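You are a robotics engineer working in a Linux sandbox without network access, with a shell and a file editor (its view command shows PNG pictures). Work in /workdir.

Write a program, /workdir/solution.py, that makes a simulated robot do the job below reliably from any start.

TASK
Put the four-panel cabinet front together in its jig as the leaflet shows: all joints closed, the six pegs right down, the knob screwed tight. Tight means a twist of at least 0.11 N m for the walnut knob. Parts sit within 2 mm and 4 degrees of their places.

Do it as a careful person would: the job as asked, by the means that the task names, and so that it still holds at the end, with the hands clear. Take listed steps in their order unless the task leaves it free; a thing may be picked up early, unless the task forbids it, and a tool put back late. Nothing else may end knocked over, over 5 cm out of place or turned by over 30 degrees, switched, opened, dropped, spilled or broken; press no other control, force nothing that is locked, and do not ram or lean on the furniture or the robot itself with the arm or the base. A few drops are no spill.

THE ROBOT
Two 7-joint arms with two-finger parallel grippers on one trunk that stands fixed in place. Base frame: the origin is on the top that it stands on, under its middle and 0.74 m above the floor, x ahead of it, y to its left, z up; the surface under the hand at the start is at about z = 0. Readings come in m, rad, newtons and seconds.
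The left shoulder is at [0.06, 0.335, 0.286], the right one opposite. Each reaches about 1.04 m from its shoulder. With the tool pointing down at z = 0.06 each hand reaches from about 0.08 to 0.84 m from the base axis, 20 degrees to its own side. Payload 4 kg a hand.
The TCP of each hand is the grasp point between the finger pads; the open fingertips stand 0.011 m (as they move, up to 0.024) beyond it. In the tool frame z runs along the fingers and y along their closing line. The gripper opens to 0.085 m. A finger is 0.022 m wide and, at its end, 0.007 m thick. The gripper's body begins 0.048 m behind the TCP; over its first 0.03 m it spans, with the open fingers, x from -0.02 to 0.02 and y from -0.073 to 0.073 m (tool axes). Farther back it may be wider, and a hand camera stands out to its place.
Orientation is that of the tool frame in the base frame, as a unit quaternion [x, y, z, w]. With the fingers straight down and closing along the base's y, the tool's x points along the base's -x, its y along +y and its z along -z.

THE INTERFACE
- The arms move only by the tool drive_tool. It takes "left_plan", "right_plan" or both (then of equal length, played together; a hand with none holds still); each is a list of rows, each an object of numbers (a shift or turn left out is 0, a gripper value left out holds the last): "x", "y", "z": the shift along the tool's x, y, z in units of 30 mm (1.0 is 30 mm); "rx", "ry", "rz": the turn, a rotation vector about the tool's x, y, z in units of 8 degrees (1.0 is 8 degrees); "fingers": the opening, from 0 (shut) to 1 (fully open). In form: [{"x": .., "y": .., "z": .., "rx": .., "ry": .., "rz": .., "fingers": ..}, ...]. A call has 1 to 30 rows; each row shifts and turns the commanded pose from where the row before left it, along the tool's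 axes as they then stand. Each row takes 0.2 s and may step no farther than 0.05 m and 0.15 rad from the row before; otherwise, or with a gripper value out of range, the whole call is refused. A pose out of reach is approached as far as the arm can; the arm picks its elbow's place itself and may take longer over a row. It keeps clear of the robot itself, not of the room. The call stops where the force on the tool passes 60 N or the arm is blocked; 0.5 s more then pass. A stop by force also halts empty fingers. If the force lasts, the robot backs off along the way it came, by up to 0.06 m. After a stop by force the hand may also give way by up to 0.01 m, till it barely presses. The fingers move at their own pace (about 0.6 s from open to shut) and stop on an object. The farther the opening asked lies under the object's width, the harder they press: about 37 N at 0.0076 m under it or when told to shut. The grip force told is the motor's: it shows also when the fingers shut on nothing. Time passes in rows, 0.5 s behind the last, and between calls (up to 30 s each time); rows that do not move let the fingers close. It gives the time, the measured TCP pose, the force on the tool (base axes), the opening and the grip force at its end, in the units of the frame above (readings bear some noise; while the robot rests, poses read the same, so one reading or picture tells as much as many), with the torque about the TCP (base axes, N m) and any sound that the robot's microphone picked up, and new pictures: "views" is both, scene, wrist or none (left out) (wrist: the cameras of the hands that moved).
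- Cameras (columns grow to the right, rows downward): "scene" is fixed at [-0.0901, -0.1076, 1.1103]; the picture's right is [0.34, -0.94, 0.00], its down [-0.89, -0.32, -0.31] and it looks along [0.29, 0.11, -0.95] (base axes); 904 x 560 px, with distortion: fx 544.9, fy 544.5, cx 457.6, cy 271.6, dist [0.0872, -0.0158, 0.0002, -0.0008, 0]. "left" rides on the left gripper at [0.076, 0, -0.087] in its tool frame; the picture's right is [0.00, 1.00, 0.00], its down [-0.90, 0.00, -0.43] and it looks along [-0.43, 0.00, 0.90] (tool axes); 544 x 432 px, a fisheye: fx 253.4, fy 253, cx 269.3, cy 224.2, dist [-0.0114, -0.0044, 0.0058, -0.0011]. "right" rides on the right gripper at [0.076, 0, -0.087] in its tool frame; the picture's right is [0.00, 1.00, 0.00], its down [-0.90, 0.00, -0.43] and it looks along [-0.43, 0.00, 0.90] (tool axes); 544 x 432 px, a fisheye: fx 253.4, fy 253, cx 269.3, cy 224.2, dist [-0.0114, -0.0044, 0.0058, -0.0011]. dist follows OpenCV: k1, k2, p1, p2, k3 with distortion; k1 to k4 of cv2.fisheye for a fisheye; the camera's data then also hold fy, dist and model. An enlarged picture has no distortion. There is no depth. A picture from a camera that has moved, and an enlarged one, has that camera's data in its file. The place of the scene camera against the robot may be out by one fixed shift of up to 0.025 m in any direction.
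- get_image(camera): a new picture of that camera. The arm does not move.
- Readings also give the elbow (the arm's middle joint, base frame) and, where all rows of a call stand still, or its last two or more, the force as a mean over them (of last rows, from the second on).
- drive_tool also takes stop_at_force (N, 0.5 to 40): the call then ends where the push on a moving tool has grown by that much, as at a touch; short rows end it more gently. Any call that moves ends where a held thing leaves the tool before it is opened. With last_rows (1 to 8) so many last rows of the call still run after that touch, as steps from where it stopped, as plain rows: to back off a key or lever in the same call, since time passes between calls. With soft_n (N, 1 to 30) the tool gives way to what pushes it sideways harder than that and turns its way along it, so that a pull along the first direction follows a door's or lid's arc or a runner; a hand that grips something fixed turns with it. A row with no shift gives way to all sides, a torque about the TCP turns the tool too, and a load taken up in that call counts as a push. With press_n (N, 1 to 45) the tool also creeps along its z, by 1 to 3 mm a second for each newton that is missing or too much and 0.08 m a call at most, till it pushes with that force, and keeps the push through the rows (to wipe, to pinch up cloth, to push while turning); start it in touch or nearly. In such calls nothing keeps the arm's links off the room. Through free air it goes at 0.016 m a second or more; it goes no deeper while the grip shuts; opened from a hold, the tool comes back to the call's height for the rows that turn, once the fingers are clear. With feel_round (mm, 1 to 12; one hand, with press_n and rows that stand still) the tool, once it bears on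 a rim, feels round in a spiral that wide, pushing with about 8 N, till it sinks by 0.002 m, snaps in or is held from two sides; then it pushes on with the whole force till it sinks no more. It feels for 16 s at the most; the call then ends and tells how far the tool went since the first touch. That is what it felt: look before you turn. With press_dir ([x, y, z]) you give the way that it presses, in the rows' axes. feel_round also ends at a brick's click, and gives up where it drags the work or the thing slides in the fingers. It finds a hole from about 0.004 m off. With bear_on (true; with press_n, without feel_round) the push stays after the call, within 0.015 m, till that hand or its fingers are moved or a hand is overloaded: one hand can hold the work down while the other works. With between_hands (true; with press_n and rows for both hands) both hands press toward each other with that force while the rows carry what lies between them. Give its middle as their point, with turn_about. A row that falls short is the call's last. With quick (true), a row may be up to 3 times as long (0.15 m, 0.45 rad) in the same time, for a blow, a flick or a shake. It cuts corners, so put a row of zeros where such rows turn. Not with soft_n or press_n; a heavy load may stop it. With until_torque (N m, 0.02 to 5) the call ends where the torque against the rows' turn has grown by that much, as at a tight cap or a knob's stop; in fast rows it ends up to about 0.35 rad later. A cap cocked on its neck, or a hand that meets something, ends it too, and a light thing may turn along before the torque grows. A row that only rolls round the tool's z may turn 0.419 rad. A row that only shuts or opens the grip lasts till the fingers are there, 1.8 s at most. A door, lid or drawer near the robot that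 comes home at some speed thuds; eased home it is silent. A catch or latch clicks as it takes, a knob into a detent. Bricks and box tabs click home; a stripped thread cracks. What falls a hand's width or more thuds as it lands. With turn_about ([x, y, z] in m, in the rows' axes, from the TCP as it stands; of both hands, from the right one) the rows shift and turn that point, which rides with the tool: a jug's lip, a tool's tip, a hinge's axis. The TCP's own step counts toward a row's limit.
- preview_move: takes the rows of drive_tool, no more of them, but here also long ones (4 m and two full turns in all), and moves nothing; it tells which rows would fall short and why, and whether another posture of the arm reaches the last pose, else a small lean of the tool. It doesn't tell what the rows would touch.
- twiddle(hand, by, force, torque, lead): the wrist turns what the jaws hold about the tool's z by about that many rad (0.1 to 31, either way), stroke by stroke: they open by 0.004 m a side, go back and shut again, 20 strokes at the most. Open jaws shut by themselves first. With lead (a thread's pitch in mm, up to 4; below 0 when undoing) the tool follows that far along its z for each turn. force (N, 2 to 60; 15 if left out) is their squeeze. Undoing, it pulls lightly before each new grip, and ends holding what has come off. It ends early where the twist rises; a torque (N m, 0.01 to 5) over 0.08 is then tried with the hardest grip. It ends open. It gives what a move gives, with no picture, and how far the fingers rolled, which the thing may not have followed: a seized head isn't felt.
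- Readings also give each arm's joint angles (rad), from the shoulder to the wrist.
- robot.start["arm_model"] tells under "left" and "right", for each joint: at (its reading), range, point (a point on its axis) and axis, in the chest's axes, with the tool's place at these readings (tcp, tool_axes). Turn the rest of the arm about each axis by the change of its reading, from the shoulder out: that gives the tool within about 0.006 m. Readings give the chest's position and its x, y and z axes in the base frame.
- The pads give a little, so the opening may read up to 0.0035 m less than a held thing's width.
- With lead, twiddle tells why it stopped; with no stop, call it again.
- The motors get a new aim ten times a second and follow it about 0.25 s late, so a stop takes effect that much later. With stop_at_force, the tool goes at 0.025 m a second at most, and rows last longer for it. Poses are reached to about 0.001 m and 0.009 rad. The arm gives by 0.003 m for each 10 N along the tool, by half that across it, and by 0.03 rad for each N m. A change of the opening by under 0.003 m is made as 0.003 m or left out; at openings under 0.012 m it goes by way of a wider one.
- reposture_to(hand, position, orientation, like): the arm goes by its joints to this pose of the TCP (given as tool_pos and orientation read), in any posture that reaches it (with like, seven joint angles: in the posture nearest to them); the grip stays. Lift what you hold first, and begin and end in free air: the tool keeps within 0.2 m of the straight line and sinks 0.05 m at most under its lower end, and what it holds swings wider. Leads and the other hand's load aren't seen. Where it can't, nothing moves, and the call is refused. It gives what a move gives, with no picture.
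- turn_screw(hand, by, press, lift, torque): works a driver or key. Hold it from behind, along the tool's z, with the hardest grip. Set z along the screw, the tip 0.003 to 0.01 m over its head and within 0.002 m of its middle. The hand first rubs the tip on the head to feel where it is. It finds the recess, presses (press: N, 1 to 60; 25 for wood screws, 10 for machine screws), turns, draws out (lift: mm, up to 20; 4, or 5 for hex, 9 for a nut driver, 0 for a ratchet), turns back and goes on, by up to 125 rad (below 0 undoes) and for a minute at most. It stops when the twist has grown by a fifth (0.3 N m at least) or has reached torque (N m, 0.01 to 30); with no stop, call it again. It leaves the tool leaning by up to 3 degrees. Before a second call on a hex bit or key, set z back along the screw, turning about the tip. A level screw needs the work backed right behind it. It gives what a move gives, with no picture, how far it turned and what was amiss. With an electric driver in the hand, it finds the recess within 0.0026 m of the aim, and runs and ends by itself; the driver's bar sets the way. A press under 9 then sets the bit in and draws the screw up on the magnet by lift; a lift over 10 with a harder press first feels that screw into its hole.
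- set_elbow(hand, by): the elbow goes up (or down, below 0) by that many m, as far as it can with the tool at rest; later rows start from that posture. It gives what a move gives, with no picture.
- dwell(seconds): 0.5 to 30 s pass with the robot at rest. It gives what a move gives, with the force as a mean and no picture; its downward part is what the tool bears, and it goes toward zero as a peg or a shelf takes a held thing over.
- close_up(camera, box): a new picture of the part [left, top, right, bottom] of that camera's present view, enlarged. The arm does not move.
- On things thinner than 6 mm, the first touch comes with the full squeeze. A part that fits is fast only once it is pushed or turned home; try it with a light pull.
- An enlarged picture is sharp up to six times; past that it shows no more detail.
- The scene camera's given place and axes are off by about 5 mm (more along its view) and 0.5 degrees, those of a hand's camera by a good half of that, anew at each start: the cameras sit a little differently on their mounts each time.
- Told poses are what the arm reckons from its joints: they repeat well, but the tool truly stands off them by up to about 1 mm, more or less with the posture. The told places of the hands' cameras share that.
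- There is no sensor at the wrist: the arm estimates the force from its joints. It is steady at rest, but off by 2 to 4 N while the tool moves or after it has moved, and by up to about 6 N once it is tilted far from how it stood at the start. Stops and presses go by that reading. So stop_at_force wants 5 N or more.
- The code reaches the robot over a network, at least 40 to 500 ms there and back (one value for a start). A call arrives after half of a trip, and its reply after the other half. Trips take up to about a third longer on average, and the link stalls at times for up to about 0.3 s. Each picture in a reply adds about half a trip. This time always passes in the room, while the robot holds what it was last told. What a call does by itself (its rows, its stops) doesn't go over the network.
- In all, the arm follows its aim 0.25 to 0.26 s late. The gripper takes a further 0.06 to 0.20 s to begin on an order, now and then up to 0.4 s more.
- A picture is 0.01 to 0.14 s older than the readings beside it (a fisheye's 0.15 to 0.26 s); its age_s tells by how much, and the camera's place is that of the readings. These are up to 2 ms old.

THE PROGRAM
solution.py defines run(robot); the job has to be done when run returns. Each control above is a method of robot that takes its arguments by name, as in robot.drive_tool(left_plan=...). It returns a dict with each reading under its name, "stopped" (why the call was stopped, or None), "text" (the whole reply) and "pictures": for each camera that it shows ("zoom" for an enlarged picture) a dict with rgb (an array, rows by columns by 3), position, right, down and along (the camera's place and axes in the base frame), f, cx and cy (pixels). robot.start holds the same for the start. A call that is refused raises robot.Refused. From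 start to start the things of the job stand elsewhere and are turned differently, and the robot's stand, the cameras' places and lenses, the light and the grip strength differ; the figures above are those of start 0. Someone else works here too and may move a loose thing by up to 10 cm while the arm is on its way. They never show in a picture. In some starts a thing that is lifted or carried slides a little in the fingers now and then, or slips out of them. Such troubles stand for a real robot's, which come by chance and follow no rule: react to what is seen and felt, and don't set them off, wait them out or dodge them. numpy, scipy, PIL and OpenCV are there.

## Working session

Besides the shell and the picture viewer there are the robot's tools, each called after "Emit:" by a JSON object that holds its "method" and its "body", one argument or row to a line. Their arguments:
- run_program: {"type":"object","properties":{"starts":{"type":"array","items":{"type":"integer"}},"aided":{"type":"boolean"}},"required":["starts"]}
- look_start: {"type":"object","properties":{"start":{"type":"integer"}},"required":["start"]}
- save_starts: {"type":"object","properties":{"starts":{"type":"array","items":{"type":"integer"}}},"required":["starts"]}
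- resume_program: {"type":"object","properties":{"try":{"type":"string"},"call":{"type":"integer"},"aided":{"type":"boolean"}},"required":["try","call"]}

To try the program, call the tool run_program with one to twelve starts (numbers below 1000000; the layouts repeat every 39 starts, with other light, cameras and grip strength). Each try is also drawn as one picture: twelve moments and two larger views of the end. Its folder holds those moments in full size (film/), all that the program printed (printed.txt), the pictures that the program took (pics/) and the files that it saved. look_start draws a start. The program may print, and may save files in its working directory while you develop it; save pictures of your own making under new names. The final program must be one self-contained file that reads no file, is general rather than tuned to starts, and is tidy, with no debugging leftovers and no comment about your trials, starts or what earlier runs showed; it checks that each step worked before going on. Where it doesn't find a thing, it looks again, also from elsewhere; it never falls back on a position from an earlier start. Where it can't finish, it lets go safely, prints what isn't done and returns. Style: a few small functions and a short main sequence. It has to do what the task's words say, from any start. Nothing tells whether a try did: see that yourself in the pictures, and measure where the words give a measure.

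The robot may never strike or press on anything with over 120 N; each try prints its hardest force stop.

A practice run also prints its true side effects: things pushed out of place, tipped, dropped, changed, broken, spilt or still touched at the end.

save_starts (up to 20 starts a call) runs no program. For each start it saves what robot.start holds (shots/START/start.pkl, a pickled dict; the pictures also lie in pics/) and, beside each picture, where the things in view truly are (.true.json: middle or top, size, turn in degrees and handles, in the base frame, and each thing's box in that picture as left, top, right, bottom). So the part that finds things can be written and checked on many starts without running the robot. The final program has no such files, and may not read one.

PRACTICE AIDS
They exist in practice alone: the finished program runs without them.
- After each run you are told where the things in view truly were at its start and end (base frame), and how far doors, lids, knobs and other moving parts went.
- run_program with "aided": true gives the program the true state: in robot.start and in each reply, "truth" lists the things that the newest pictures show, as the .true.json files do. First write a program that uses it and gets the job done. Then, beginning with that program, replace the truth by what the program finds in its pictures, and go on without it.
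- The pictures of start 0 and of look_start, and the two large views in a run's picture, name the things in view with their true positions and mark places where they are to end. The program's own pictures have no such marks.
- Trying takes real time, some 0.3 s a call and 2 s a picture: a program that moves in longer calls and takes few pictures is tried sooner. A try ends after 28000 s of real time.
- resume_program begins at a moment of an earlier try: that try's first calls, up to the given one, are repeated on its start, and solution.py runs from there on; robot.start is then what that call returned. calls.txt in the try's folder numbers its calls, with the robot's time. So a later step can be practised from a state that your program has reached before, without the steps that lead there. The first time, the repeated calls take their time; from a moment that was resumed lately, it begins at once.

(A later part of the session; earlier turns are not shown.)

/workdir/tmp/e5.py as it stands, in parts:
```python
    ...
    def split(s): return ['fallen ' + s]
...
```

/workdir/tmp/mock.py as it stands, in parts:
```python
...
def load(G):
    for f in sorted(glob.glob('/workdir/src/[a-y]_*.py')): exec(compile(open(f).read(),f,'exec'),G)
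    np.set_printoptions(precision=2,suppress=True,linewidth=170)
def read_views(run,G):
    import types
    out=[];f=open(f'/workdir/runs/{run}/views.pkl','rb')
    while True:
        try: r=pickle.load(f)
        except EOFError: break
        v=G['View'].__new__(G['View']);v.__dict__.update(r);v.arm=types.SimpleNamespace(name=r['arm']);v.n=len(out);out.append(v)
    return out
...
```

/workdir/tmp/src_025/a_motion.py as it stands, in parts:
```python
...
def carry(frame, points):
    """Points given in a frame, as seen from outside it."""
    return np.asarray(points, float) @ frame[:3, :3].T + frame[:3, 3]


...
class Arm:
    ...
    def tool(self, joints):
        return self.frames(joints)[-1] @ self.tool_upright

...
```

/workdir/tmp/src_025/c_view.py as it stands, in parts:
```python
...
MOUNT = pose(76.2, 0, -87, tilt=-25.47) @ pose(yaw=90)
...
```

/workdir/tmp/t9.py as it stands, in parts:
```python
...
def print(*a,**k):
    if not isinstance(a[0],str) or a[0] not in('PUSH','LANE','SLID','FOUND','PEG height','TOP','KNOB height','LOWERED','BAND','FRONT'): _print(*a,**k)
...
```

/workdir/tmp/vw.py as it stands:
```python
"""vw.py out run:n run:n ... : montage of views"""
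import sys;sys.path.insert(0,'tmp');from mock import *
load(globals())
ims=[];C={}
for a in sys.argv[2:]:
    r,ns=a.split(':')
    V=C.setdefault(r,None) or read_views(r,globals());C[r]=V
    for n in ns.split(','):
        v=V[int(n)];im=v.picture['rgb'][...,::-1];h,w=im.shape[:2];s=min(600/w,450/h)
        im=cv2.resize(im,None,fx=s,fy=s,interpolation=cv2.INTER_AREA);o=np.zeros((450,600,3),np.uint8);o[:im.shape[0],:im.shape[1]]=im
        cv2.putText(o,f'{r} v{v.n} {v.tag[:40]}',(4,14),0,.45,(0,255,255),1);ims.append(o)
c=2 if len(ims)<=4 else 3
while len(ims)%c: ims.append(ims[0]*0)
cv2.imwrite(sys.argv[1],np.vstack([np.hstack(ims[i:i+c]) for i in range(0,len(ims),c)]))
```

```bash
cd /workdir && cat > tmp/t59.py <<'E'
import sys;sys.path.insert(0,'tmp');from mock import *
load(globals())
V=read_views(sys.argv[1],globals())
for v in V[:34]+V[68:78]:
    p=v.picture;C=np.c_[p['right'],p['down'],p['along']]
    print(v.n,v.arm.name[0],p['position'],carry(inv(v.tool),np.multiply(p['position'],1000)),np.degrees(cv2.Rodrigues(MOUNT[:3,:3].T@v.tool[:3,:3].T@C)[0].ravel()),p.get('age_s'),v.tag[:20])
E
python3 tmp/t59.py 026_start402 | sed 's/  */ /g'; grep -n "get_image\|close_up" runs/026_start402/calls.txt | head -3;  sed -n 368,372p runs/026_start402/calls.txt | cut -c1-200
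```

```text
0 l [0.35 0.18 0.41] [ 75.2 0.3 -87.3] [-0.11 0.07 -0.01] 0.203 run/run
1 r [ 0.36 -0.14 0.39] [ 75.8 -0.18 -86.7 ] [-0.08 0.02 0.01] 0.205 run/run
2 r [ 0.6 -0.26 0.37] [ 76.8 0.34 -86.8 ] [ 0.07 -0.01 -0.09] 0.197 look/looks/survey/lo
3 r [ 0.35 -0.26 0.37] [ 77.25 0.15 -86.69] [-0.02 -0.04 -0.02] 0.199 look/looks/survey/lo
4 r [0.29 0.04 0.37] [ 76.68 0.28 -86.96] [ 0.09 0.03 -0.01] 0.193 look/looks/survey/lo
5 r [0.32 0.12 0.29] [ 76.33 -0.96 -87.09] [-0.12 0.01 -0.08] 0.191 look/looks/calibrate
6 r [0.34 0.13 0.22] [ 76.89 -0.32 -86.72] [ 0.01 -0.03 -0.02] 0.188 look/looks/calibrate
7 r [0.4 0.23 0.3 ] [ 77.07 0.1 -86.85] [ 0.04 -0.11 -0.07] 0.213 look/looks/calibrate
8 r [0.31 0.1 0.2 ] [ 77.22 0.1 -86.64] [ 0.01 0.02 -0.05] 0.193 look/looks/calibrate
9 r [ 0.4 -0.03 0.3 ] [ 76.87 0.49 -86.65] [ 0.01 -0.07 0.07] 0.208 look/looks/calibrate
10 r [0.34 0.07 0.22] [ 76.47 0.33 -87.18] [ 0.04 -0.01 -0.09] 0.19 look/looks/calibrate
11 r [0.32 0.08 0.29] [ 75.98 0.84 -87.01] [ 0.04 -0.01 0.09] 0.192 look/looks/calibrate
12 l [0.6 0.46 0.37] [ 77.85 -0.03 -86.69] [-0.02 -0.11 0.02] 0.201 look/looks/survey/lo
13 l [0.35 0.46 0.37] [ 77.45 -0.06 -87.31] [ 0.05 -0.08 -0.08] 0.181 look/looks/survey/lo
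14 l [0.29 0.16 0.37] [ 77.65 -0.35 -86.89] [ 0.01 0. -0.01] 0.19 look/looks/survey/lo
15 l [0.32 0.08 0.29] [ 76.32 1.22 -86.99] [-0.02 0.1 0.05] 0.206 look/looks/calibrate
16 l [0.34 0.07 0.22] [ 77.39 0.68 -87.49] [ 0.05 0.06 -0.14] 0.198 look/looks/calibrate
17 l [ 0.4 -0.03 0.3 ] [ 77.62 -0.21 -87.66] [ 0.08 0.05 -0.06] 0.207 look/looks/calibrate
18 l [0.31 0.1 0.2 ] [ 77.43 0.05 -86.96] [ 0.03 -0.07 -0.08] 0.198 look/looks/calibrate
19 l [0.4 0.23 0.3 ] [ 77.23 -0.05 -87.56] [ 0.04 -0.05 -0.01] 0.185 look/looks/calibrate
20 l [0.34 0.13 0.22] [ 77.13 -1.32 -87.4 ] [ 0.06 -0.05 -0.09] 0.201 look/looks/calibrate
21 l [0.32 0.12 0.29] [ 76.02 -1.44 -87.2 ] [-0.06 -0.02 -0.07] 0.182 look/looks/calibrate
22 r [ 0.43 -0.18 0.26] [ 76.81 0.5 -87.01] [ 0.09 -0.01 0.05] 0.195 look/look_at/look_do
23 r [ 0.43 -0.18 0.26] [ 76.91 1.13 -87.91] [ 0.23 -0.05 0.16] 0.198 look/find_pegs/look_
24 l [0.34 0.38 0.26] [ 77.22 1.11 -87.26] [ 0.05 -0.03 0.03] 0.201 look/look_at/look_do
25 l [0.42 0.31 0.26] [ 76.48 -1.08 -87.16] [ 0.03 -0.04 -0.09] 0.185 look/look_at/look_do
26 l [0.48 0.38 0.19] [ 76.7 0.93 -87.4 ] [ 0.03 0.02 -0.11] 0.189 look/look_at/is_groo
27 l [0.26 0.27 0.19] [ 75.05 0.07 -87. ] [-0.09 0.04 -0.02] 0.203 look/look_at/is_groo
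28 l [0.5 0.57 0.19] [ 76.89 -1.03 -86.95] [-0.1 -0.07 -0.02] 0.187 look/look_at/is_groo
29 l [0.34 0.3 0.19] [ 75.61 -0.9 -87.45] [-0.09 -0.02 -0.09] 0.194 look/look_at/is_groo
30 l [0.19 0.65 0.19] [ 77.53 0.07 -86.96] [ 0.04 -0.09 -0.04] 0.181 look/look_at/is_groo
31 l [0.49 0.29 0.21] [ 77.46 -0.34 -87.08] [ 0.06 -0.06 -0.17] 0.185 look/check_place/bri
32 l [0.38 0.03 0.23] [ 75.98 -1.22 -87.01] [-0.06 0.03 0.03] 0.178 look/check_place/sli
33 l [0.42 0.03 0.23] [ 76.29 -1.11 -86.87] [-0.06 -0.07 0.03] 0.177 look/short_of_home/s
68 l [0.49 0.07 0.25] [ 77.5 -0.42 -87.35] [ 0.06 -0.16 0. ] 0.186 look/bring_over/set_
69 l [0.48 0.07 0.29] [ 77.11 -1.06 -87.06] [-0.03 0.02 -0.02] 0.191 look/press_down/driv
70 l [ 0.47 -0.23 0.25] [ 76.84 -1.07 -87.12] [-0.12 -0.07 -0.02] 0.187 look/check_place/bri
71 l [0.48 0.18 0.25] [ 77.49 -0.57 -87.21] [-0.01 -0.15 -0.04] 0.184 look/bring_over/set_
72 l [0.29 0.03 0.23] [ 76.51 -1.4 -87. ] [-0.09 -0.01 -0.05] 0.201 look/short_of_home/s
73 l [ 0.47 -0.23 0.24] [ 77.02 -1.05 -87.53] [-0.02 -0.05 -0.04] 0.193 look/check_place/bri
74 l [0.48 0.18 0.25] [ 77.36 -0.71 -87.34] [-0. -0.14 -0.06] 0.189 look/bring_over/set_
75 l [0.48 0.18 0.29] [ 77.33 -0.71 -87.18] [-0.02 -0.02 -0.06] 0.177 look/press_down/driv
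76 r [ 0.49 -0.16 0.25] [ 76.88 0.57 -86.65] [ 0.07 -0.06 0.01] 0.206 look/check_place/bri
77 r [0.33 0.28 0.25] [ 76.13 0.5 -86.88] [ 0.12 -0.03 -0.05] 0.207 look/bring_over/set_
4:4 13.1 s get_image
6:6 15.1 s get_image
8:8 18.1 s get_image
368 675.4 s drive_tool
369 675.4 s close_up
370 676.7 s drive_tool
371 679.4 s drive_tool
372 680.2 s drive_tool
```

```bash
cd /workdir && cat > tmp/t60.py <<'E'
import sys,re;sys.path.insert(0,'tmp');from mock import *
load(globals())
for run in sys.argv[1:]:
    V=read_views(run,globals());last=None;R=[]
    m={v.arm.name:carry(inv(v.tool),np.multiply(v.picture['position'],1000)) for v in V[:2]}
    for l in open(f'runs/{run}/printed.txt'):
        g=re.search(r'err \[([^\]]*)\]',l)
        if g: last=np.array(g.group(1).split(),float)
        g=re.match(r'  VIEW (\d+)',l)
        if g and last is not None:
            v=V[int(g.group(1))];p=v.picture;C=np.c_[p['right'],p['down'],p['along']]@MOUNT[:3,:3].T
            tcp=np.multiply(p['position'],1000)-C@MOUNT[:3,3]
            R.append(np.r_[last,last+tcp-v.tool[:3,3]]);last=None
    R=np.array(R);c=[l.split() for l in open(f'runs/{run}/calls.txt')]
    print(run,'rms at end',np.sqrt((R[:,:3]**2).mean(0)),'at picture',np.sqrt((R[:,3:]**2).mean(0)),'corr',[round(np.corrcoef(R[:,i],R[:,i+3])[0,1],2) for i in range(3)])
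E
python3 tmp/t60.py 026_start402 026_start409 026_start411 026_start408 026_start405 026_start406
```

```text
026_start402 rms at end [0.72 0.46 1.03] at picture [1.26 0.48 1.04] corr [np.float64(0.88), np.float64(0.9), np.float64(0.96)]
026_start409 rms at end [0.67 0.51 1.  ] at picture [1.41 0.53 1.  ] corr [np.float64(0.85), np.float64(0.8), np.float64(0.95)]
026_start411 rms at end [0.64 0.53 0.99] at picture [1.22 0.54 0.93] corr [np.float64(0.85), np.float64(0.87), np.float64(0.95)]
026_start408 rms at end [0.68 0.54 1.04] at picture [0.67 1.46 1.08] corr [np.float64(0.89), np.float64(0.74), np.float64(0.93)]
026_start405 rms at end [0.73 0.56 0.98] at picture [0.72 0.97 0.97] corr [np.float64(0.93), np.float64(0.75), np.float64(0.96)]
026_start406 rms at end [0.73 0.54 1.09] at picture [0.96 0.74 1.11] corr [np.float64(0.88), np.float64(0.76), np.float64(0.94)]
```

```bash
cd /workdir && python3 tmp/vw.py tmp/b.jpg 026_start402:69,70,71,73,74,75; grep -n "LOWERED 1[0-9]" -B8 runs/020_start231/printed.txt | head -12 | cut -c1-200
```

```text
794-   617 1144.5 r feel      come_down n 6 to [ 440.8 -293.8   58.9] err [ 1.17  0.06 -0.15] [-2. -0.  5.] dq 0.00 w 18.5 F [ 1.2 -1.4  2.8] 
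795-   618 1145.5 r fingers 0.0 err [ 1.07  0.16 -0.15] w 8.1 F [ 1.2 -1.1  2.9] 
796-   619 1147.2 r go        bring     n 5 to [ 440.8 -293.8  158.9] err [-0.03  0.66  0.65] [-2. -4.  5.] dq 0.00 w 8.1 F [ 1.  -0.6  1.1] 
797-   620 1149.0 r move      travel    n 6 to [ 289.  -111.7  164.9] err [-0.78 -0.38 -0.55] [-3. -3.  5.] dq 0.01 w 8.1 F [ 1.7 -3.2  0.5] 
798-  VIEW 124 call 621 look/bring_over/set_peg/drive_peg/persist/persist/assemble
799-FOUND [-1.6  1.7  0. ]
800-   622 1150.3 r go        lower_ont n 3 to [ 287.4 -110.    90.9] err [ 0.52  0.42 -1.25] [-4. -1.  3.] dq 0.01 w 8.1 F [ 1.4 -1.5  1.2] 
801-   623 1152.8 r feel      lower_ont n18 to [ 287.4 -110.    63.9] err [ 1.02  0.32 18.35] [-3. -3.  3.] dq 0.07 w 8.1 F [ 1.5 -1.2  0.8] stopped in row 10 (right hand): the force on the tool chang
802:LOWERED 17.354850952868688
803-   624 1153.6 r go        lower_ont n 1 to [ 290.4 -110.    90.9] err [-0.48  0.02  0.45] [ 4. -1. -6.] dq 0.01 w 8.1 F [ 0.  -1.  -0.7] 
804-   625 1156.6 r feel      lower_ont n19 to [ 290.4 -110.    63.9] err [-0.18  0.02 16.95] [ 4.  1. -6.] dq 0.06 w 8.1 F [ 1.5 -1.3  0.7] stopped in row 12 (right hand): the force on the tool chang
805:LOWERED 15.954850952868696
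```

View /workdir/tmp/b.jpg

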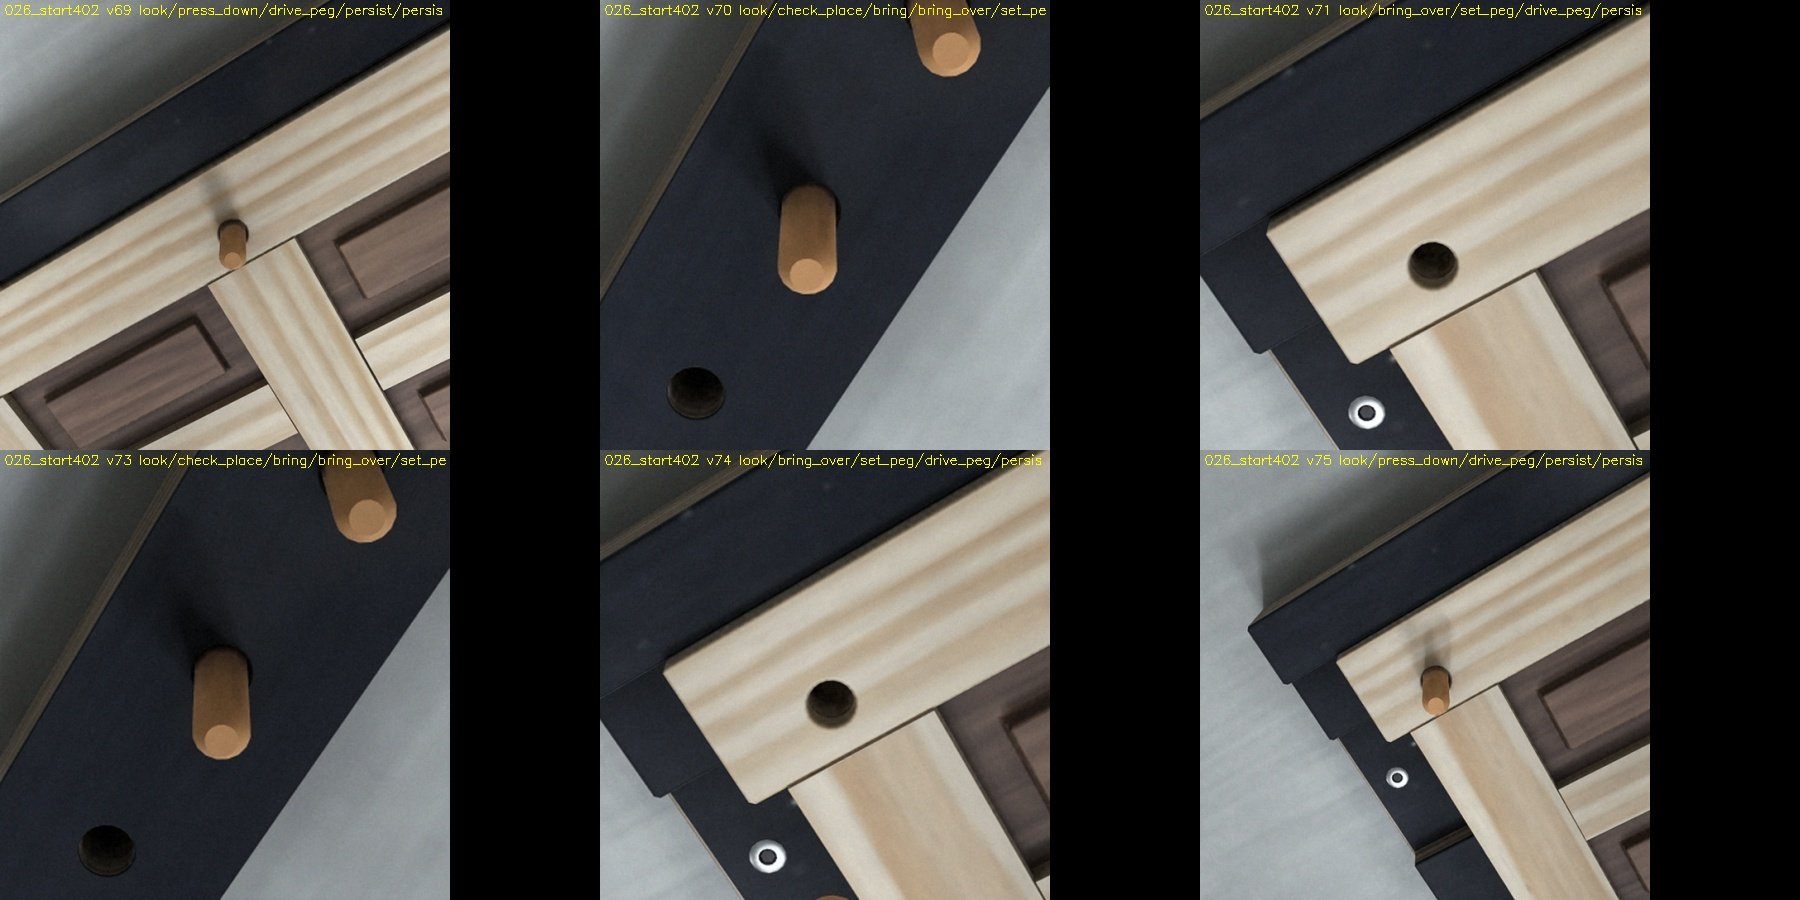

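```bash
cd /workdir && ls runs/026_start408/film; grep -h "KNOB height\|TOP knob" runs/026*/printed.txt | cut -c1-150 | grep -v '^KNOB height [-0-9.]* $' | awk '{printf "%s %s %.1f %s | ",$1,$2,$3,$10; if(NR%6==0)print ""}'; grep -h "TEXT" runs/026_start408/printed.txt | cut -c1-420
```

```text
00_0s.png
01_39s.png
02_92s.png
03_139s.png
04_196s.png
05_313s.png
06_437s.png
07_681s.png
08_800s.png
09_940s.png
10_1169s.png
11_1308s.png
KNOB height 3.8 to | TOP knob -1.0  | KNOB height 6.4 to | TOP knob -0.7  | KNOB height 2.3 to | TOP knob -1.0  | 
KNOB height 0.2 to | TOP knob -0.9  | KNOB height 3.9 to | TOP knob -1.1  | KNOB height 2.7 to | TOP knob -1.5  | 
KNOB height 2.6 to | TOP knob -0.9  | KNOB height 0.4 to | TOP knob -0.8  | KNOB height 1.0 to | TOP knob -0.9  | 
KNOB height 4.1 to | TOP knob -1.1  | KNOB height 3.9 to | TOP knob -1.1  |    TEXT 1168.8 fingers rolled: 16.406 | strokes: 6
   TEXT 1240.7 fingers rolled: 15.533 | strokes: 6
   TEXT 1280.2 fingers rolled: 5.62 | strokes: 4 | stopped: the twist at the wrist rose to the torque asked for
```

View /workdir/runs/026_start408/film.png

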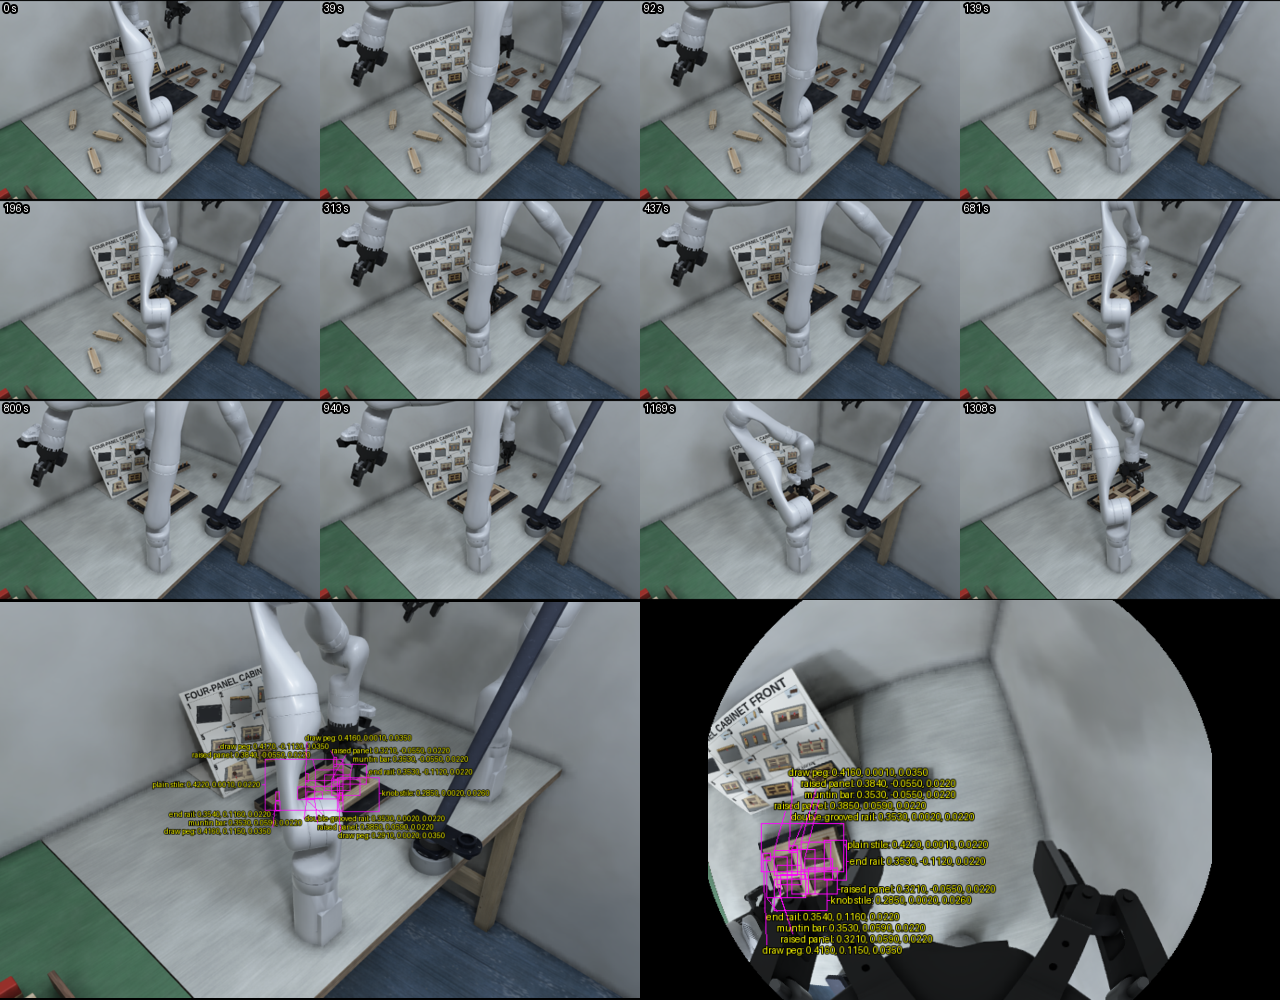

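```bash
cd /workdir; python3 - <<'E'
import json,glob
f=sorted(glob.glob('/workdir/shots/0/pics/*.true.json'))
print(f)
d=json.load(open(f[0]));print(json.dumps(d)[:1500])
E
```

```text
['/workdir/shots/0/pics/000_left.true.json', '/workdir/shots/0/pics/000_right.true.json', '/workdir/shots/0/pics/000_scene.true.json']
{"time_s": 0.0, "things": [{"name": "plain stile", "centre": [0.487, 0.14, 0.01], "size": [0.276, 0.032, 0.02], "yaw": -94.0, "tilt": 0, "foot_top_z": [0.0, 0.02], "box": [151, 197, 337, 229]}, {"name": "knob stile", "centre": [0.589, 0.383, 0.014], "size": [0.276, 0.032, 0.028], "yaw": -107.0, "tilt": 0, "foot_top_z": [0.0, 0.028], "box": [309, 234, 442, 295]}, {"name": "end rail", "centre": [0.263, 0.485, 0.01], "size": [0.032, 0.146, 0.02], "yaw": -107.0, "tilt": 0, "foot_top_z": [0.0, 0.02], "box": [418, 27, 499, 138]}, {"name": "double-grooved rail", "centre": [0.178, 0.229, 0.01], "size": [0.032, 0.146, 0.02], "yaw": 155.0, "tilt": 0, "foot_top_z": [0.0, 0.02], "box": [250, -26, 360, 30]}, {"name": "end rail", "centre": [0.392, 0.544, 0.01], "size": [0.032, 0.146, 0.02], "yaw": 0.0, "tilt": 0, "foot_top_z": [0.0, 0.02], "box": [444, 148, 502, 178]}, {"name": "muntin bar", "centre": [0.409, -0.178, 0.01], "size": [0.093, 0.022, 0.02], "yaw": -93.0, "tilt": 0, "foot_top_z": [0.0, 0.02], "box": [47, 162, 86, 184]}, {"name": "raised panel", "centre": [0.346, -0.189, 0.01], "size": [0.093, 0.053, 0.019], "yaw": -95.0, "tilt": 0, "foot_top_z": [0.0, 0.019], "box": [34, 114, 82, 163]}, {"name": "raised panel", "centre": [0.178, -0.073, 0.01], "size": [0.093, 0.053, 0.019], "yaw": -84.0, "tilt": 0, "foot_top_z": [0.0, 0.019], "box": [64, -2, 142, 61]}, {"name": "muntin bar", "centre": [0.126, -0.21, 0.01], "size": [0.093, 0.022, 0.02], "yaw": -138.0, "tilt":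 0, "foot_top_z": [0
```

View /workdir/start0/pics/000_scene.png

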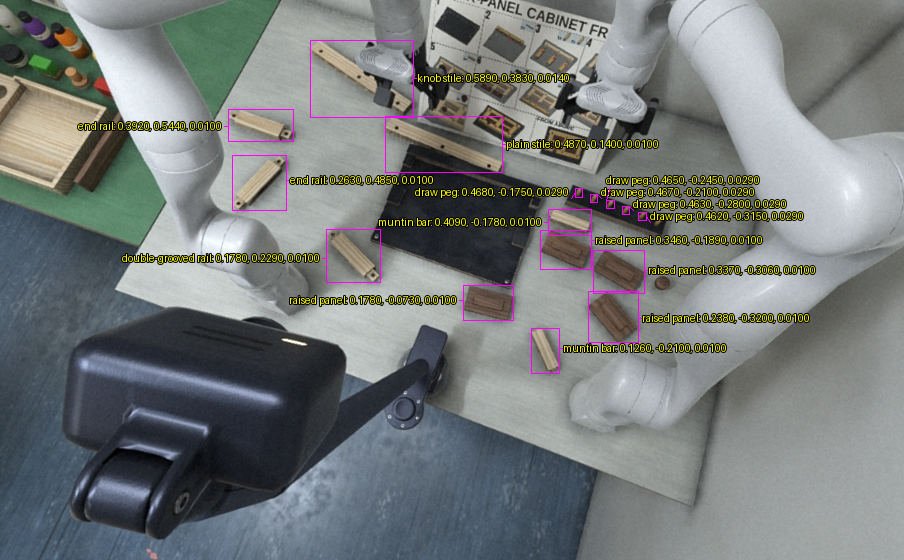

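```bash
cd /workdir && cat dev_x.py; awk 'length>140{print FILENAME": "FNR": "length}' src/*.py
```

```text
# ---- drops on purpose in the course of the job
RNG = np.random.default_rng(int(time.time() * 7) % 100000)
ODDS = {'peg': .08, 'knob': .4, 'stile': .12, 'rail': .13, 'muntin': .3, 'panel': .15}
_bring, _drive2 = bring, Arm.drive
def bring(bench, part, hold, goal):
    DEV['drop'] = RNG.random() < ODDS.get(part.kind, 0) and not part.doubts
    if DEV['drop']: ODDS[part.kind] /= 4
    DEV['kind'] = part.kind
    try: _bring(bench, part, hold, goal)
    finally: DEV['drop'] = False
def _dr2(self, poses, *opening, **k):
    if DEV.get('drop') and self.load and inspect.stack()[1].function == 'move' and len(poses) > 2:
        DEV['drop'] = False
        n = RNG.integers(min(len(poses) - 1, 24))
        way = poses[:n + 1]
        if DEV['kind'] not in ROUND:
            rolled = straight(way[-1], pose(z=15) @ way[-1] @ rigid((0, 0, 0), (RNG.choice([-1, 1]) * RNG.uniform(.3, .75), 0, 0)))
            if self.follow(self.joints, way + rolled) and way[-1][0, 3] > 230: way = way + rolled
        _drive2(self, way)
        self.set_fingers(85)
        _drive2(self, straight(self.aim, pose(z=15) @ poses[n]))
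        print('DROPPED ON PURPOSE', DEV['kind'], self.measured[:3, 3])
        self.reply['stopped'] = 'left the tool'
        return False
    return _drive2(self, poses, *opening, **k)
Arm.drive = _dr2
src/b_world.py: 152: 156
src/b_world.py: 163: 143
src/d_find.py: 91: 153
src/d_find.py: 156: 142
src/f_handle.py: 27: 143
src/f_handle.py: 48: 155
src/f_handle.py: 78: 151
src/f_recover.py: 112: 148
src/f_recover.py: 114: 151
src/g_assemble.py: 23: 147
src/g_assemble.py: 53: 143
src/g_assemble.py: 127: 151
```

```bash
cd /workdir && awk 'length>125{print FILENAME":"FNR": "$0}' src/*.py
```

```text
src/a_motion.py:233:         rows = [dict(zip(('x', 'y', 'z', 'rx', 'ry', 'rz'), np.r_[shift / 30, np.degrees(turn) / 8].tolist())) for shift, turn in steps]
src/a_motion.py:236:         if not all(self.order('drive_tool', **{self.name + '_plan': rows[i:i + 30]}, **options) for i in range(0, len(rows), 30)):
src/a_motion.py:255:             arrived = self.order('reposture_to', hand=self.name, position=(target[:3, 3] / 1000).tolist(), like=joints.tolist(),
src/b_world.py:152:     if np.abs(arm.aim - target).max() < 4 and norm(between(arm.aim, target)[1]) < .03 and workable(bench, arm, arm.joints, work, opening, boxes, neighbour):
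src/b_world.py:163:             if path and abs(path[-1][2] - goal[2]) < 1 and clear(path[1:]) and workable(bench, arm, path[-1], work, opening, boxes, neighbour):
src/b_world.py:185:     """A measure of how ill a pose suits an arm: far off, with a twisted wrist, only after a change of arms, or failed before."""
src/c_view.py:47:     for x, last, inner in ((14, finger_reach(opening) + 3, 3), (-12, finger_reach(opening) + 3, 3), (20, -10, 22), (20, -31, 50)):
src/d_find.py:6: MATERIAL = {'jig': 'dark', 'rack': 'dark', 'stile': 'pine', 'rail': 'pine', 'muntin': 'pine', 'panel': 'walnut', 'knob': 'walnut'}
src/d_find.py:91:     boxes = [b for other in [bench.jig] + bench.parts if other is not part and other.kind in MATERIAL and other.frame is not None for b in other.boxes()]
src/d_find.py:92:     return max([0] + [frame[2, 3] + half[2] for frame, half in boxes if np.all(np.abs(carry(inv(frame), place))[:2] < half[:2] + 5)])
src/d_find.py:156:         return np.r_[np.ravel([(point - line * point[2] / line[2])[:2] for point, line in seen]), guess[:3] / 5, guess[3:6] * 2, guess[8] * 3]
src/e_measure.py:29:     others = [b for other in bench.parts if other is not part and other.kind not in ('rack', 'peg', 'fallen peg') for b in other.boxes()]
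src/e_measure.py:78:     """Where the picture shows the rim of the peg hole that should be near the place, and how clearly (about 1 if it is there)."""
src/e_measure.py:127:     """The points of the largest orange patch, other pegs and the stud aside, round the peg's frame, and where they are seen from."""
src/f_handle.py:26:     tips = {'stile': {3.5: 0, 13.5: 5}, 'rail': {4: 0, 12: .1}, 'muntin': {3.5: 0, 13.5: 5}, 'panel': {3.5: 0}, 'peg': {27: 0},
src/f_handle.py:27:             'knob': {11: 0}, 'fallen stile': {17: 0, 23: .1}, 'fallen rail': {17: 0, 23: .1}, 'fallen muntin': {14: 0}}.get(part.kind, {.5: 0})
src/f_handle.py:29:     return [(abs(along) / 35 + abs(tilt) / 12 + (tilt < -20) + tips[tip] - play / 10, grip_pose(width, along, tip, yaw, tilt), width + play)
src/f_handle.py:48:     fits = all(np.all(box_gaps(np.c_[carry(tool, balls[:, :3]), balls[:, 3]], boxes + bench.room()) > balls[:, 3] / 4) for tool in work[1:len(frames) + 1])
src/f_handle.py:53:     """The chosen grips with either arm, each as (cost of work at these frames, hold), the cheapest first; none that failed twice."""
src/f_handle.py:77:     """The gaps that points round the foot of the part, lying at this frame, would have to the room and the boxes, or all else."""
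src/f_handle.py:78:     boxes = (boxes or bench.things(but=part)) + bench.room()[1:] + [box(pose(*arm.shoulder[:2]), (-45, 45), (-45, 45), (0, 300)) for arm in bench.arms]
src/f_handle.py:87:         yield from (frame for frame in (pose(*spot[:2], 0, yaw) for yaw in range(0, 360, 45)) if gaps_round(bench, part, frame).min() > 25)
src/f_handle.py:109:     """The ways to set the lowest point of the shut fingers at a height over a part's middle line, each as (cost, grip, opening)."""
src/f_handle.py:110:     return [(abs(along) / 20 + abs(tilt) / 12, pose(along, 0, height, yaw, tilt) @ DOWN @ pose(9 * np.sign(tilt), 0, -finger_reach(0)), 0)
src/f_handle.py:115:     """A (hold, frame): fingertips on the part's top that draw it to where a hand can grip it, past nothing that has to stay put."""
src/f_handle.py:151:     if not (arm.drive(straight(arm.aim, above), hold.opening) and norm(between(above, arm.measured)[0]) < 6 and arm.feel(at)):
src/f_handle.py:241:     """Draws the part along under the fingertips, feeling for its top, as it may lean; it has to be found again after that."""
src/f_recover.py:6:     """Seeks a part on top of the work: at that height all pictures have to show its wood, and not only that of the work behind."""
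src/f_recover.py:21:     """Seeks a part that is not where it was thought to be: near that place, over the whole bench, on the work, at last half hidden."""
src/f_recover.py:65:         ends = np.array([view.colours(grid(part.frame, (x - 3.5, x + 3.5), (-8, 8), 17, .5))[0].mean(1) for x in (-30.5, 30.5)])
src/f_recover.py:69:         bright = np.reshape([view.colours(grid(part.frame, (x - 11, x + 11), (-11, 11), 20, .5))[0] for x in (-114, 0, 114)], (3, -1))
src/f_recover.py:87:     return rigid(MEETINGS[angle], (-arm.side * np.radians(angle / 2), 0, 0)) @ pose(z=-np.max(SHAPES[part.kind], (0, 2))[2] / 2)
src/f_recover.py:112:     """Turns a part about its length by passing it from hand to hand, and lays it down; one that may lean or is ill to get at is only laid aside."""
src/f_recover.py:114:                for _, hold in holds(bench, grips(part, alongs=(28, -28)), [part.frame]) if can_do(bench, part, hold, [part.frame]) for yaw in (0, 180))
src/f_recover.py:138:             lay_aside(bench, part, (spot @ pose(0, 0, 15, 0, -78) @ pose(z=-15) for spot in free_spots(bench, part)), (39, -39))
src/g_assemble.py:7:     """A part's lane in the jig, and the x at which it is set down, to which the fingers slide and then push it, and of its home."""
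src/g_assemble.py:22:          *(Seat(name, y, yaw, 12, 51, 57, 41) for name, y, yaw in (('middle rail', 0, 0), ('end rail', 114, 180), ('end rail', -114, 0))),
src/g_assemble.py:23:          *(Seat(name, y, 90, *stages) for name, *stages in (('panel', -65, 48, 89, 73), ('muntin', -50, 14, 41.5, 41), ('panel', -65, -16, 8.5, 9))
src/g_assemble.py:31:          'panel': ((-66, 2, 6), (-60, 2, 6), (-60, -5, 6), (-66, -2, 3), (-66, -2, -6), (-60, -2, -6), (-60, 5, -6), (-55, 1, 0))}
src/g_assemble.py:53:         if abs(y - seat.y) < 12 and seat.entry - 20 < x < seat.home + 5 and abs(wrapped(yaw_of(inv(bench.jig.frame) @ frame) - seat.yaw)) < 10:
src/g_assemble.py:123:     edges = edges[(carry(inv(arm.jig) @ part.frame, edges[:, :3])[:, 0] < rear + 1) & (edges[:, 3:5] @ part.frame[0, :2] < -.9)]
src/g_assemble.py:127:     print('REAR', seat.name, round(scores.max(), 1), round(carry(inv(arm.jig), frames[np.argmax(scores), :3, 3])[0] - seat.home, 2), len(edges))  # dev
src/h_fasten.py:53:     """Sets the peg into the hole, trying all round where it lands on the rim. False, and it is put back, if it sinks nowhere."""
```

```bash
cd /workdir && cp -r src tmp/src_026 && awk 'length>120 && length<=125{print FILENAME":"FNR": "$0}' src/*.py; grep -n "np.max(SHAPES\|SHAPES\[part.kind\]\[0\]" src/*.py | cut -c1-150
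```

```text
src/a_motion.py:199:             x, y, z = fore * np.sin(bend) * np.cos(swivel), fore * np.sin(bend) * np.sin(swivel), upper + fore * np.cos(bend)
src/a_motion.py:207:             joints[4:] = roll * sense[4], np.arctan2(rest[0, 2], rest[2, 2]), np.arctan2(rest[1, 0], rest[1, 1]) * sense[6]
src/b_world.py:76:         return [b for part in [self.jig] + self.parts if part is not but and part.frame is not None for b in part.boxes()]
src/b_world.py:99:     """The room to spare, in all postures of a path, to the boxes, the other arm, the arm itself and the arms' columns."""
src/b_world.py:147:     least = np.clip(clearances(bench, arm, [arm.joints], width, OVERHEAD, laden, arm.load) - 2, [-4, -15, -8, -8, -15], 0)
src/c_view.py:16:     return np.reshape(points, (-1, 1, 3)) + grid(pose(), (-margin, margin), (-margin, margin), 0, 2 * margin).reshape(-1, 3)
src/c_view.py:94:     return View(bench, arm, bench.robot.close_up(camera=arm.name, box=[*low.tolist(), *high.tolist()])['pictures']['zoom'])
src/d_find.py:22:         top = np.median(colours[:, seen & ~glare & (colours[0] > np.percentile(colours[0, seen & ~glare], 70) - .4)], axis=1)
src/d_find.py:54:         scores = cv2.filter2D(layer, -1, (inner / inner.sum() - outer / outer.sum()) / 2, borderType=cv2.BORDER_CONSTANT)
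src/d_find.py:96:     """Seeks the wanted parts, then others that are plainly no longer where they were. False if a wanted one is not found."""
src/d_find.py:99:     sought = wanted + [part for part in others if not part.fitted and maps[MATERIAL[part.kind]][covered(part)].mean() < -.2]
src/e_measure.py:37:         holes = np.array([(*edge, 1) for hole in HOLES.get(part.kind, []) for edge in circle(*hole, 4.5, -1)]).reshape(-1, 6)
src/e_measure.py:38:         edges = np.vstack([edges, holes[~crossed(eye, carry(part.frame, holes[:, :3] + [0, 0, .5]), part.boxes() + others)]])
src/e_measure.py:70:     hollow = part.kind == 'peg' and view.colours(grid(part.frame, (-2, 2), (-2, 2), 41, 1))[1].mean() < view.arm.tint + .4
src/e_measure.py:86:     """Where the picture is brassiest near the place of the stud's foot, and by how much (about 1 if the stud is there)."""
src/e_measure.py:112:     stile.frame = min(sides, key=lambda frame: sum(view.colours(grid(frame @ pose(*hole), (-2, 2), (-2, 2), 0, .5))[0].mean()
src/e_measure.py:140:     """Goes over the bench, from the peg's last place outwards, and looks closely at what is orange: does it lie or stand?"""
src/e_measure.py:180:     """Tells the stiles apart, and the rails, and which of their sides are grooved, with no more looks than that takes."""
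src/e_measure.py:196:         rail.name, rail.frame = ('end rail', 'middle rail')[len(grooved) - 1], rail.frame @ pose(yaw=180 * (grooved[0] < 0))
src/f_handle.py:24:     alongs = alongs or {'stile': (0, 30, -30, 70, -70, 105, -105), 'rail': (0, 20, -20, 38, -38), 'muntin': (0, 25, -25),
src/f_handle.py:30:             for along in alongs for tip in tips for yaw in yaws for tilt in tilts for play in (10, 22)[:max(part.doubts, 1)]]
src/f_handle.py:120:     firm = [b for other in [bench.jig] + bench.parts if other.fitted or other.kind in ('jig', 'rack') for b in other.boxes()]
src/f_handle.py:124:     for track in sorted(tracks, key=lambda track: sum(crowding(track)) - min(gaps_round(bench, part, track[-1]).min(), 40)):
src/f_handle.py:257:     """The (hold, goal) that carries the part to one of the goals, after moving it to a better spot if that is needed."""
src/f_recover.py:36:     """Whether the picture shows the knob's foot beside its head, or its screw hole; its frame gets x from foot to head."""
src/f_recover.py:54:     """Whether the picture shows the part in its fallen shape; a muntin has that outline anyway, and then a groove on top."""
src/g_assemble.py:100:     back = np.max(SHAPES[part.kind], (0, 2))[int(part.kind != 'rail')] + (11.5 if part.kind in ('panel', 'rail') else 12.3)
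src/g_assemble.py:140:     """Leads the front, which lies so far short of the fence, by its foremost middle peg in between the corner blocks."""
src/h_fasten.py:16:     """Fetches a round part and holds it over the hole or stud that find sees near the place; returns its hold and goal."""
src/b_world.py:46:        spans = zip(np.min(SHAPES[self.kind], (0, 2)), np.max(SHAPES[self.kind], (0, 2)))
src/f_handle.py:14:    return 2. * SHAPES[part.kind][0][1][1]
src/f_handle.py:119:    length, _, top = np.max(SHAPES[part.kind], (0, 2))
src/f_handle.py:207:    arm, (length, width, height) = hold.arm, np.max(SHAPES[part.kind], (0, 2))
src/f_recover.py:87:    return rigid(MEETINGS[angle], (-arm.side * np.radians(angle / 2), 0, 0)) @ pose(z=-np.max(SHAPES[part.kind], (0, 2))[2] / 2)
src/g_assemble.py:100:    back = np.max(SHAPES[part.kind], (0, 2))[int(part.kind != 'rail')] + (11.5 if part.kind in ('panel', 'rail') else 12.3)
src/h_fasten.py:38:    hold = plan_work(bench, part, touches(part, SHAPES[part.kind][0][2][1] + 18), [part.frame])
```

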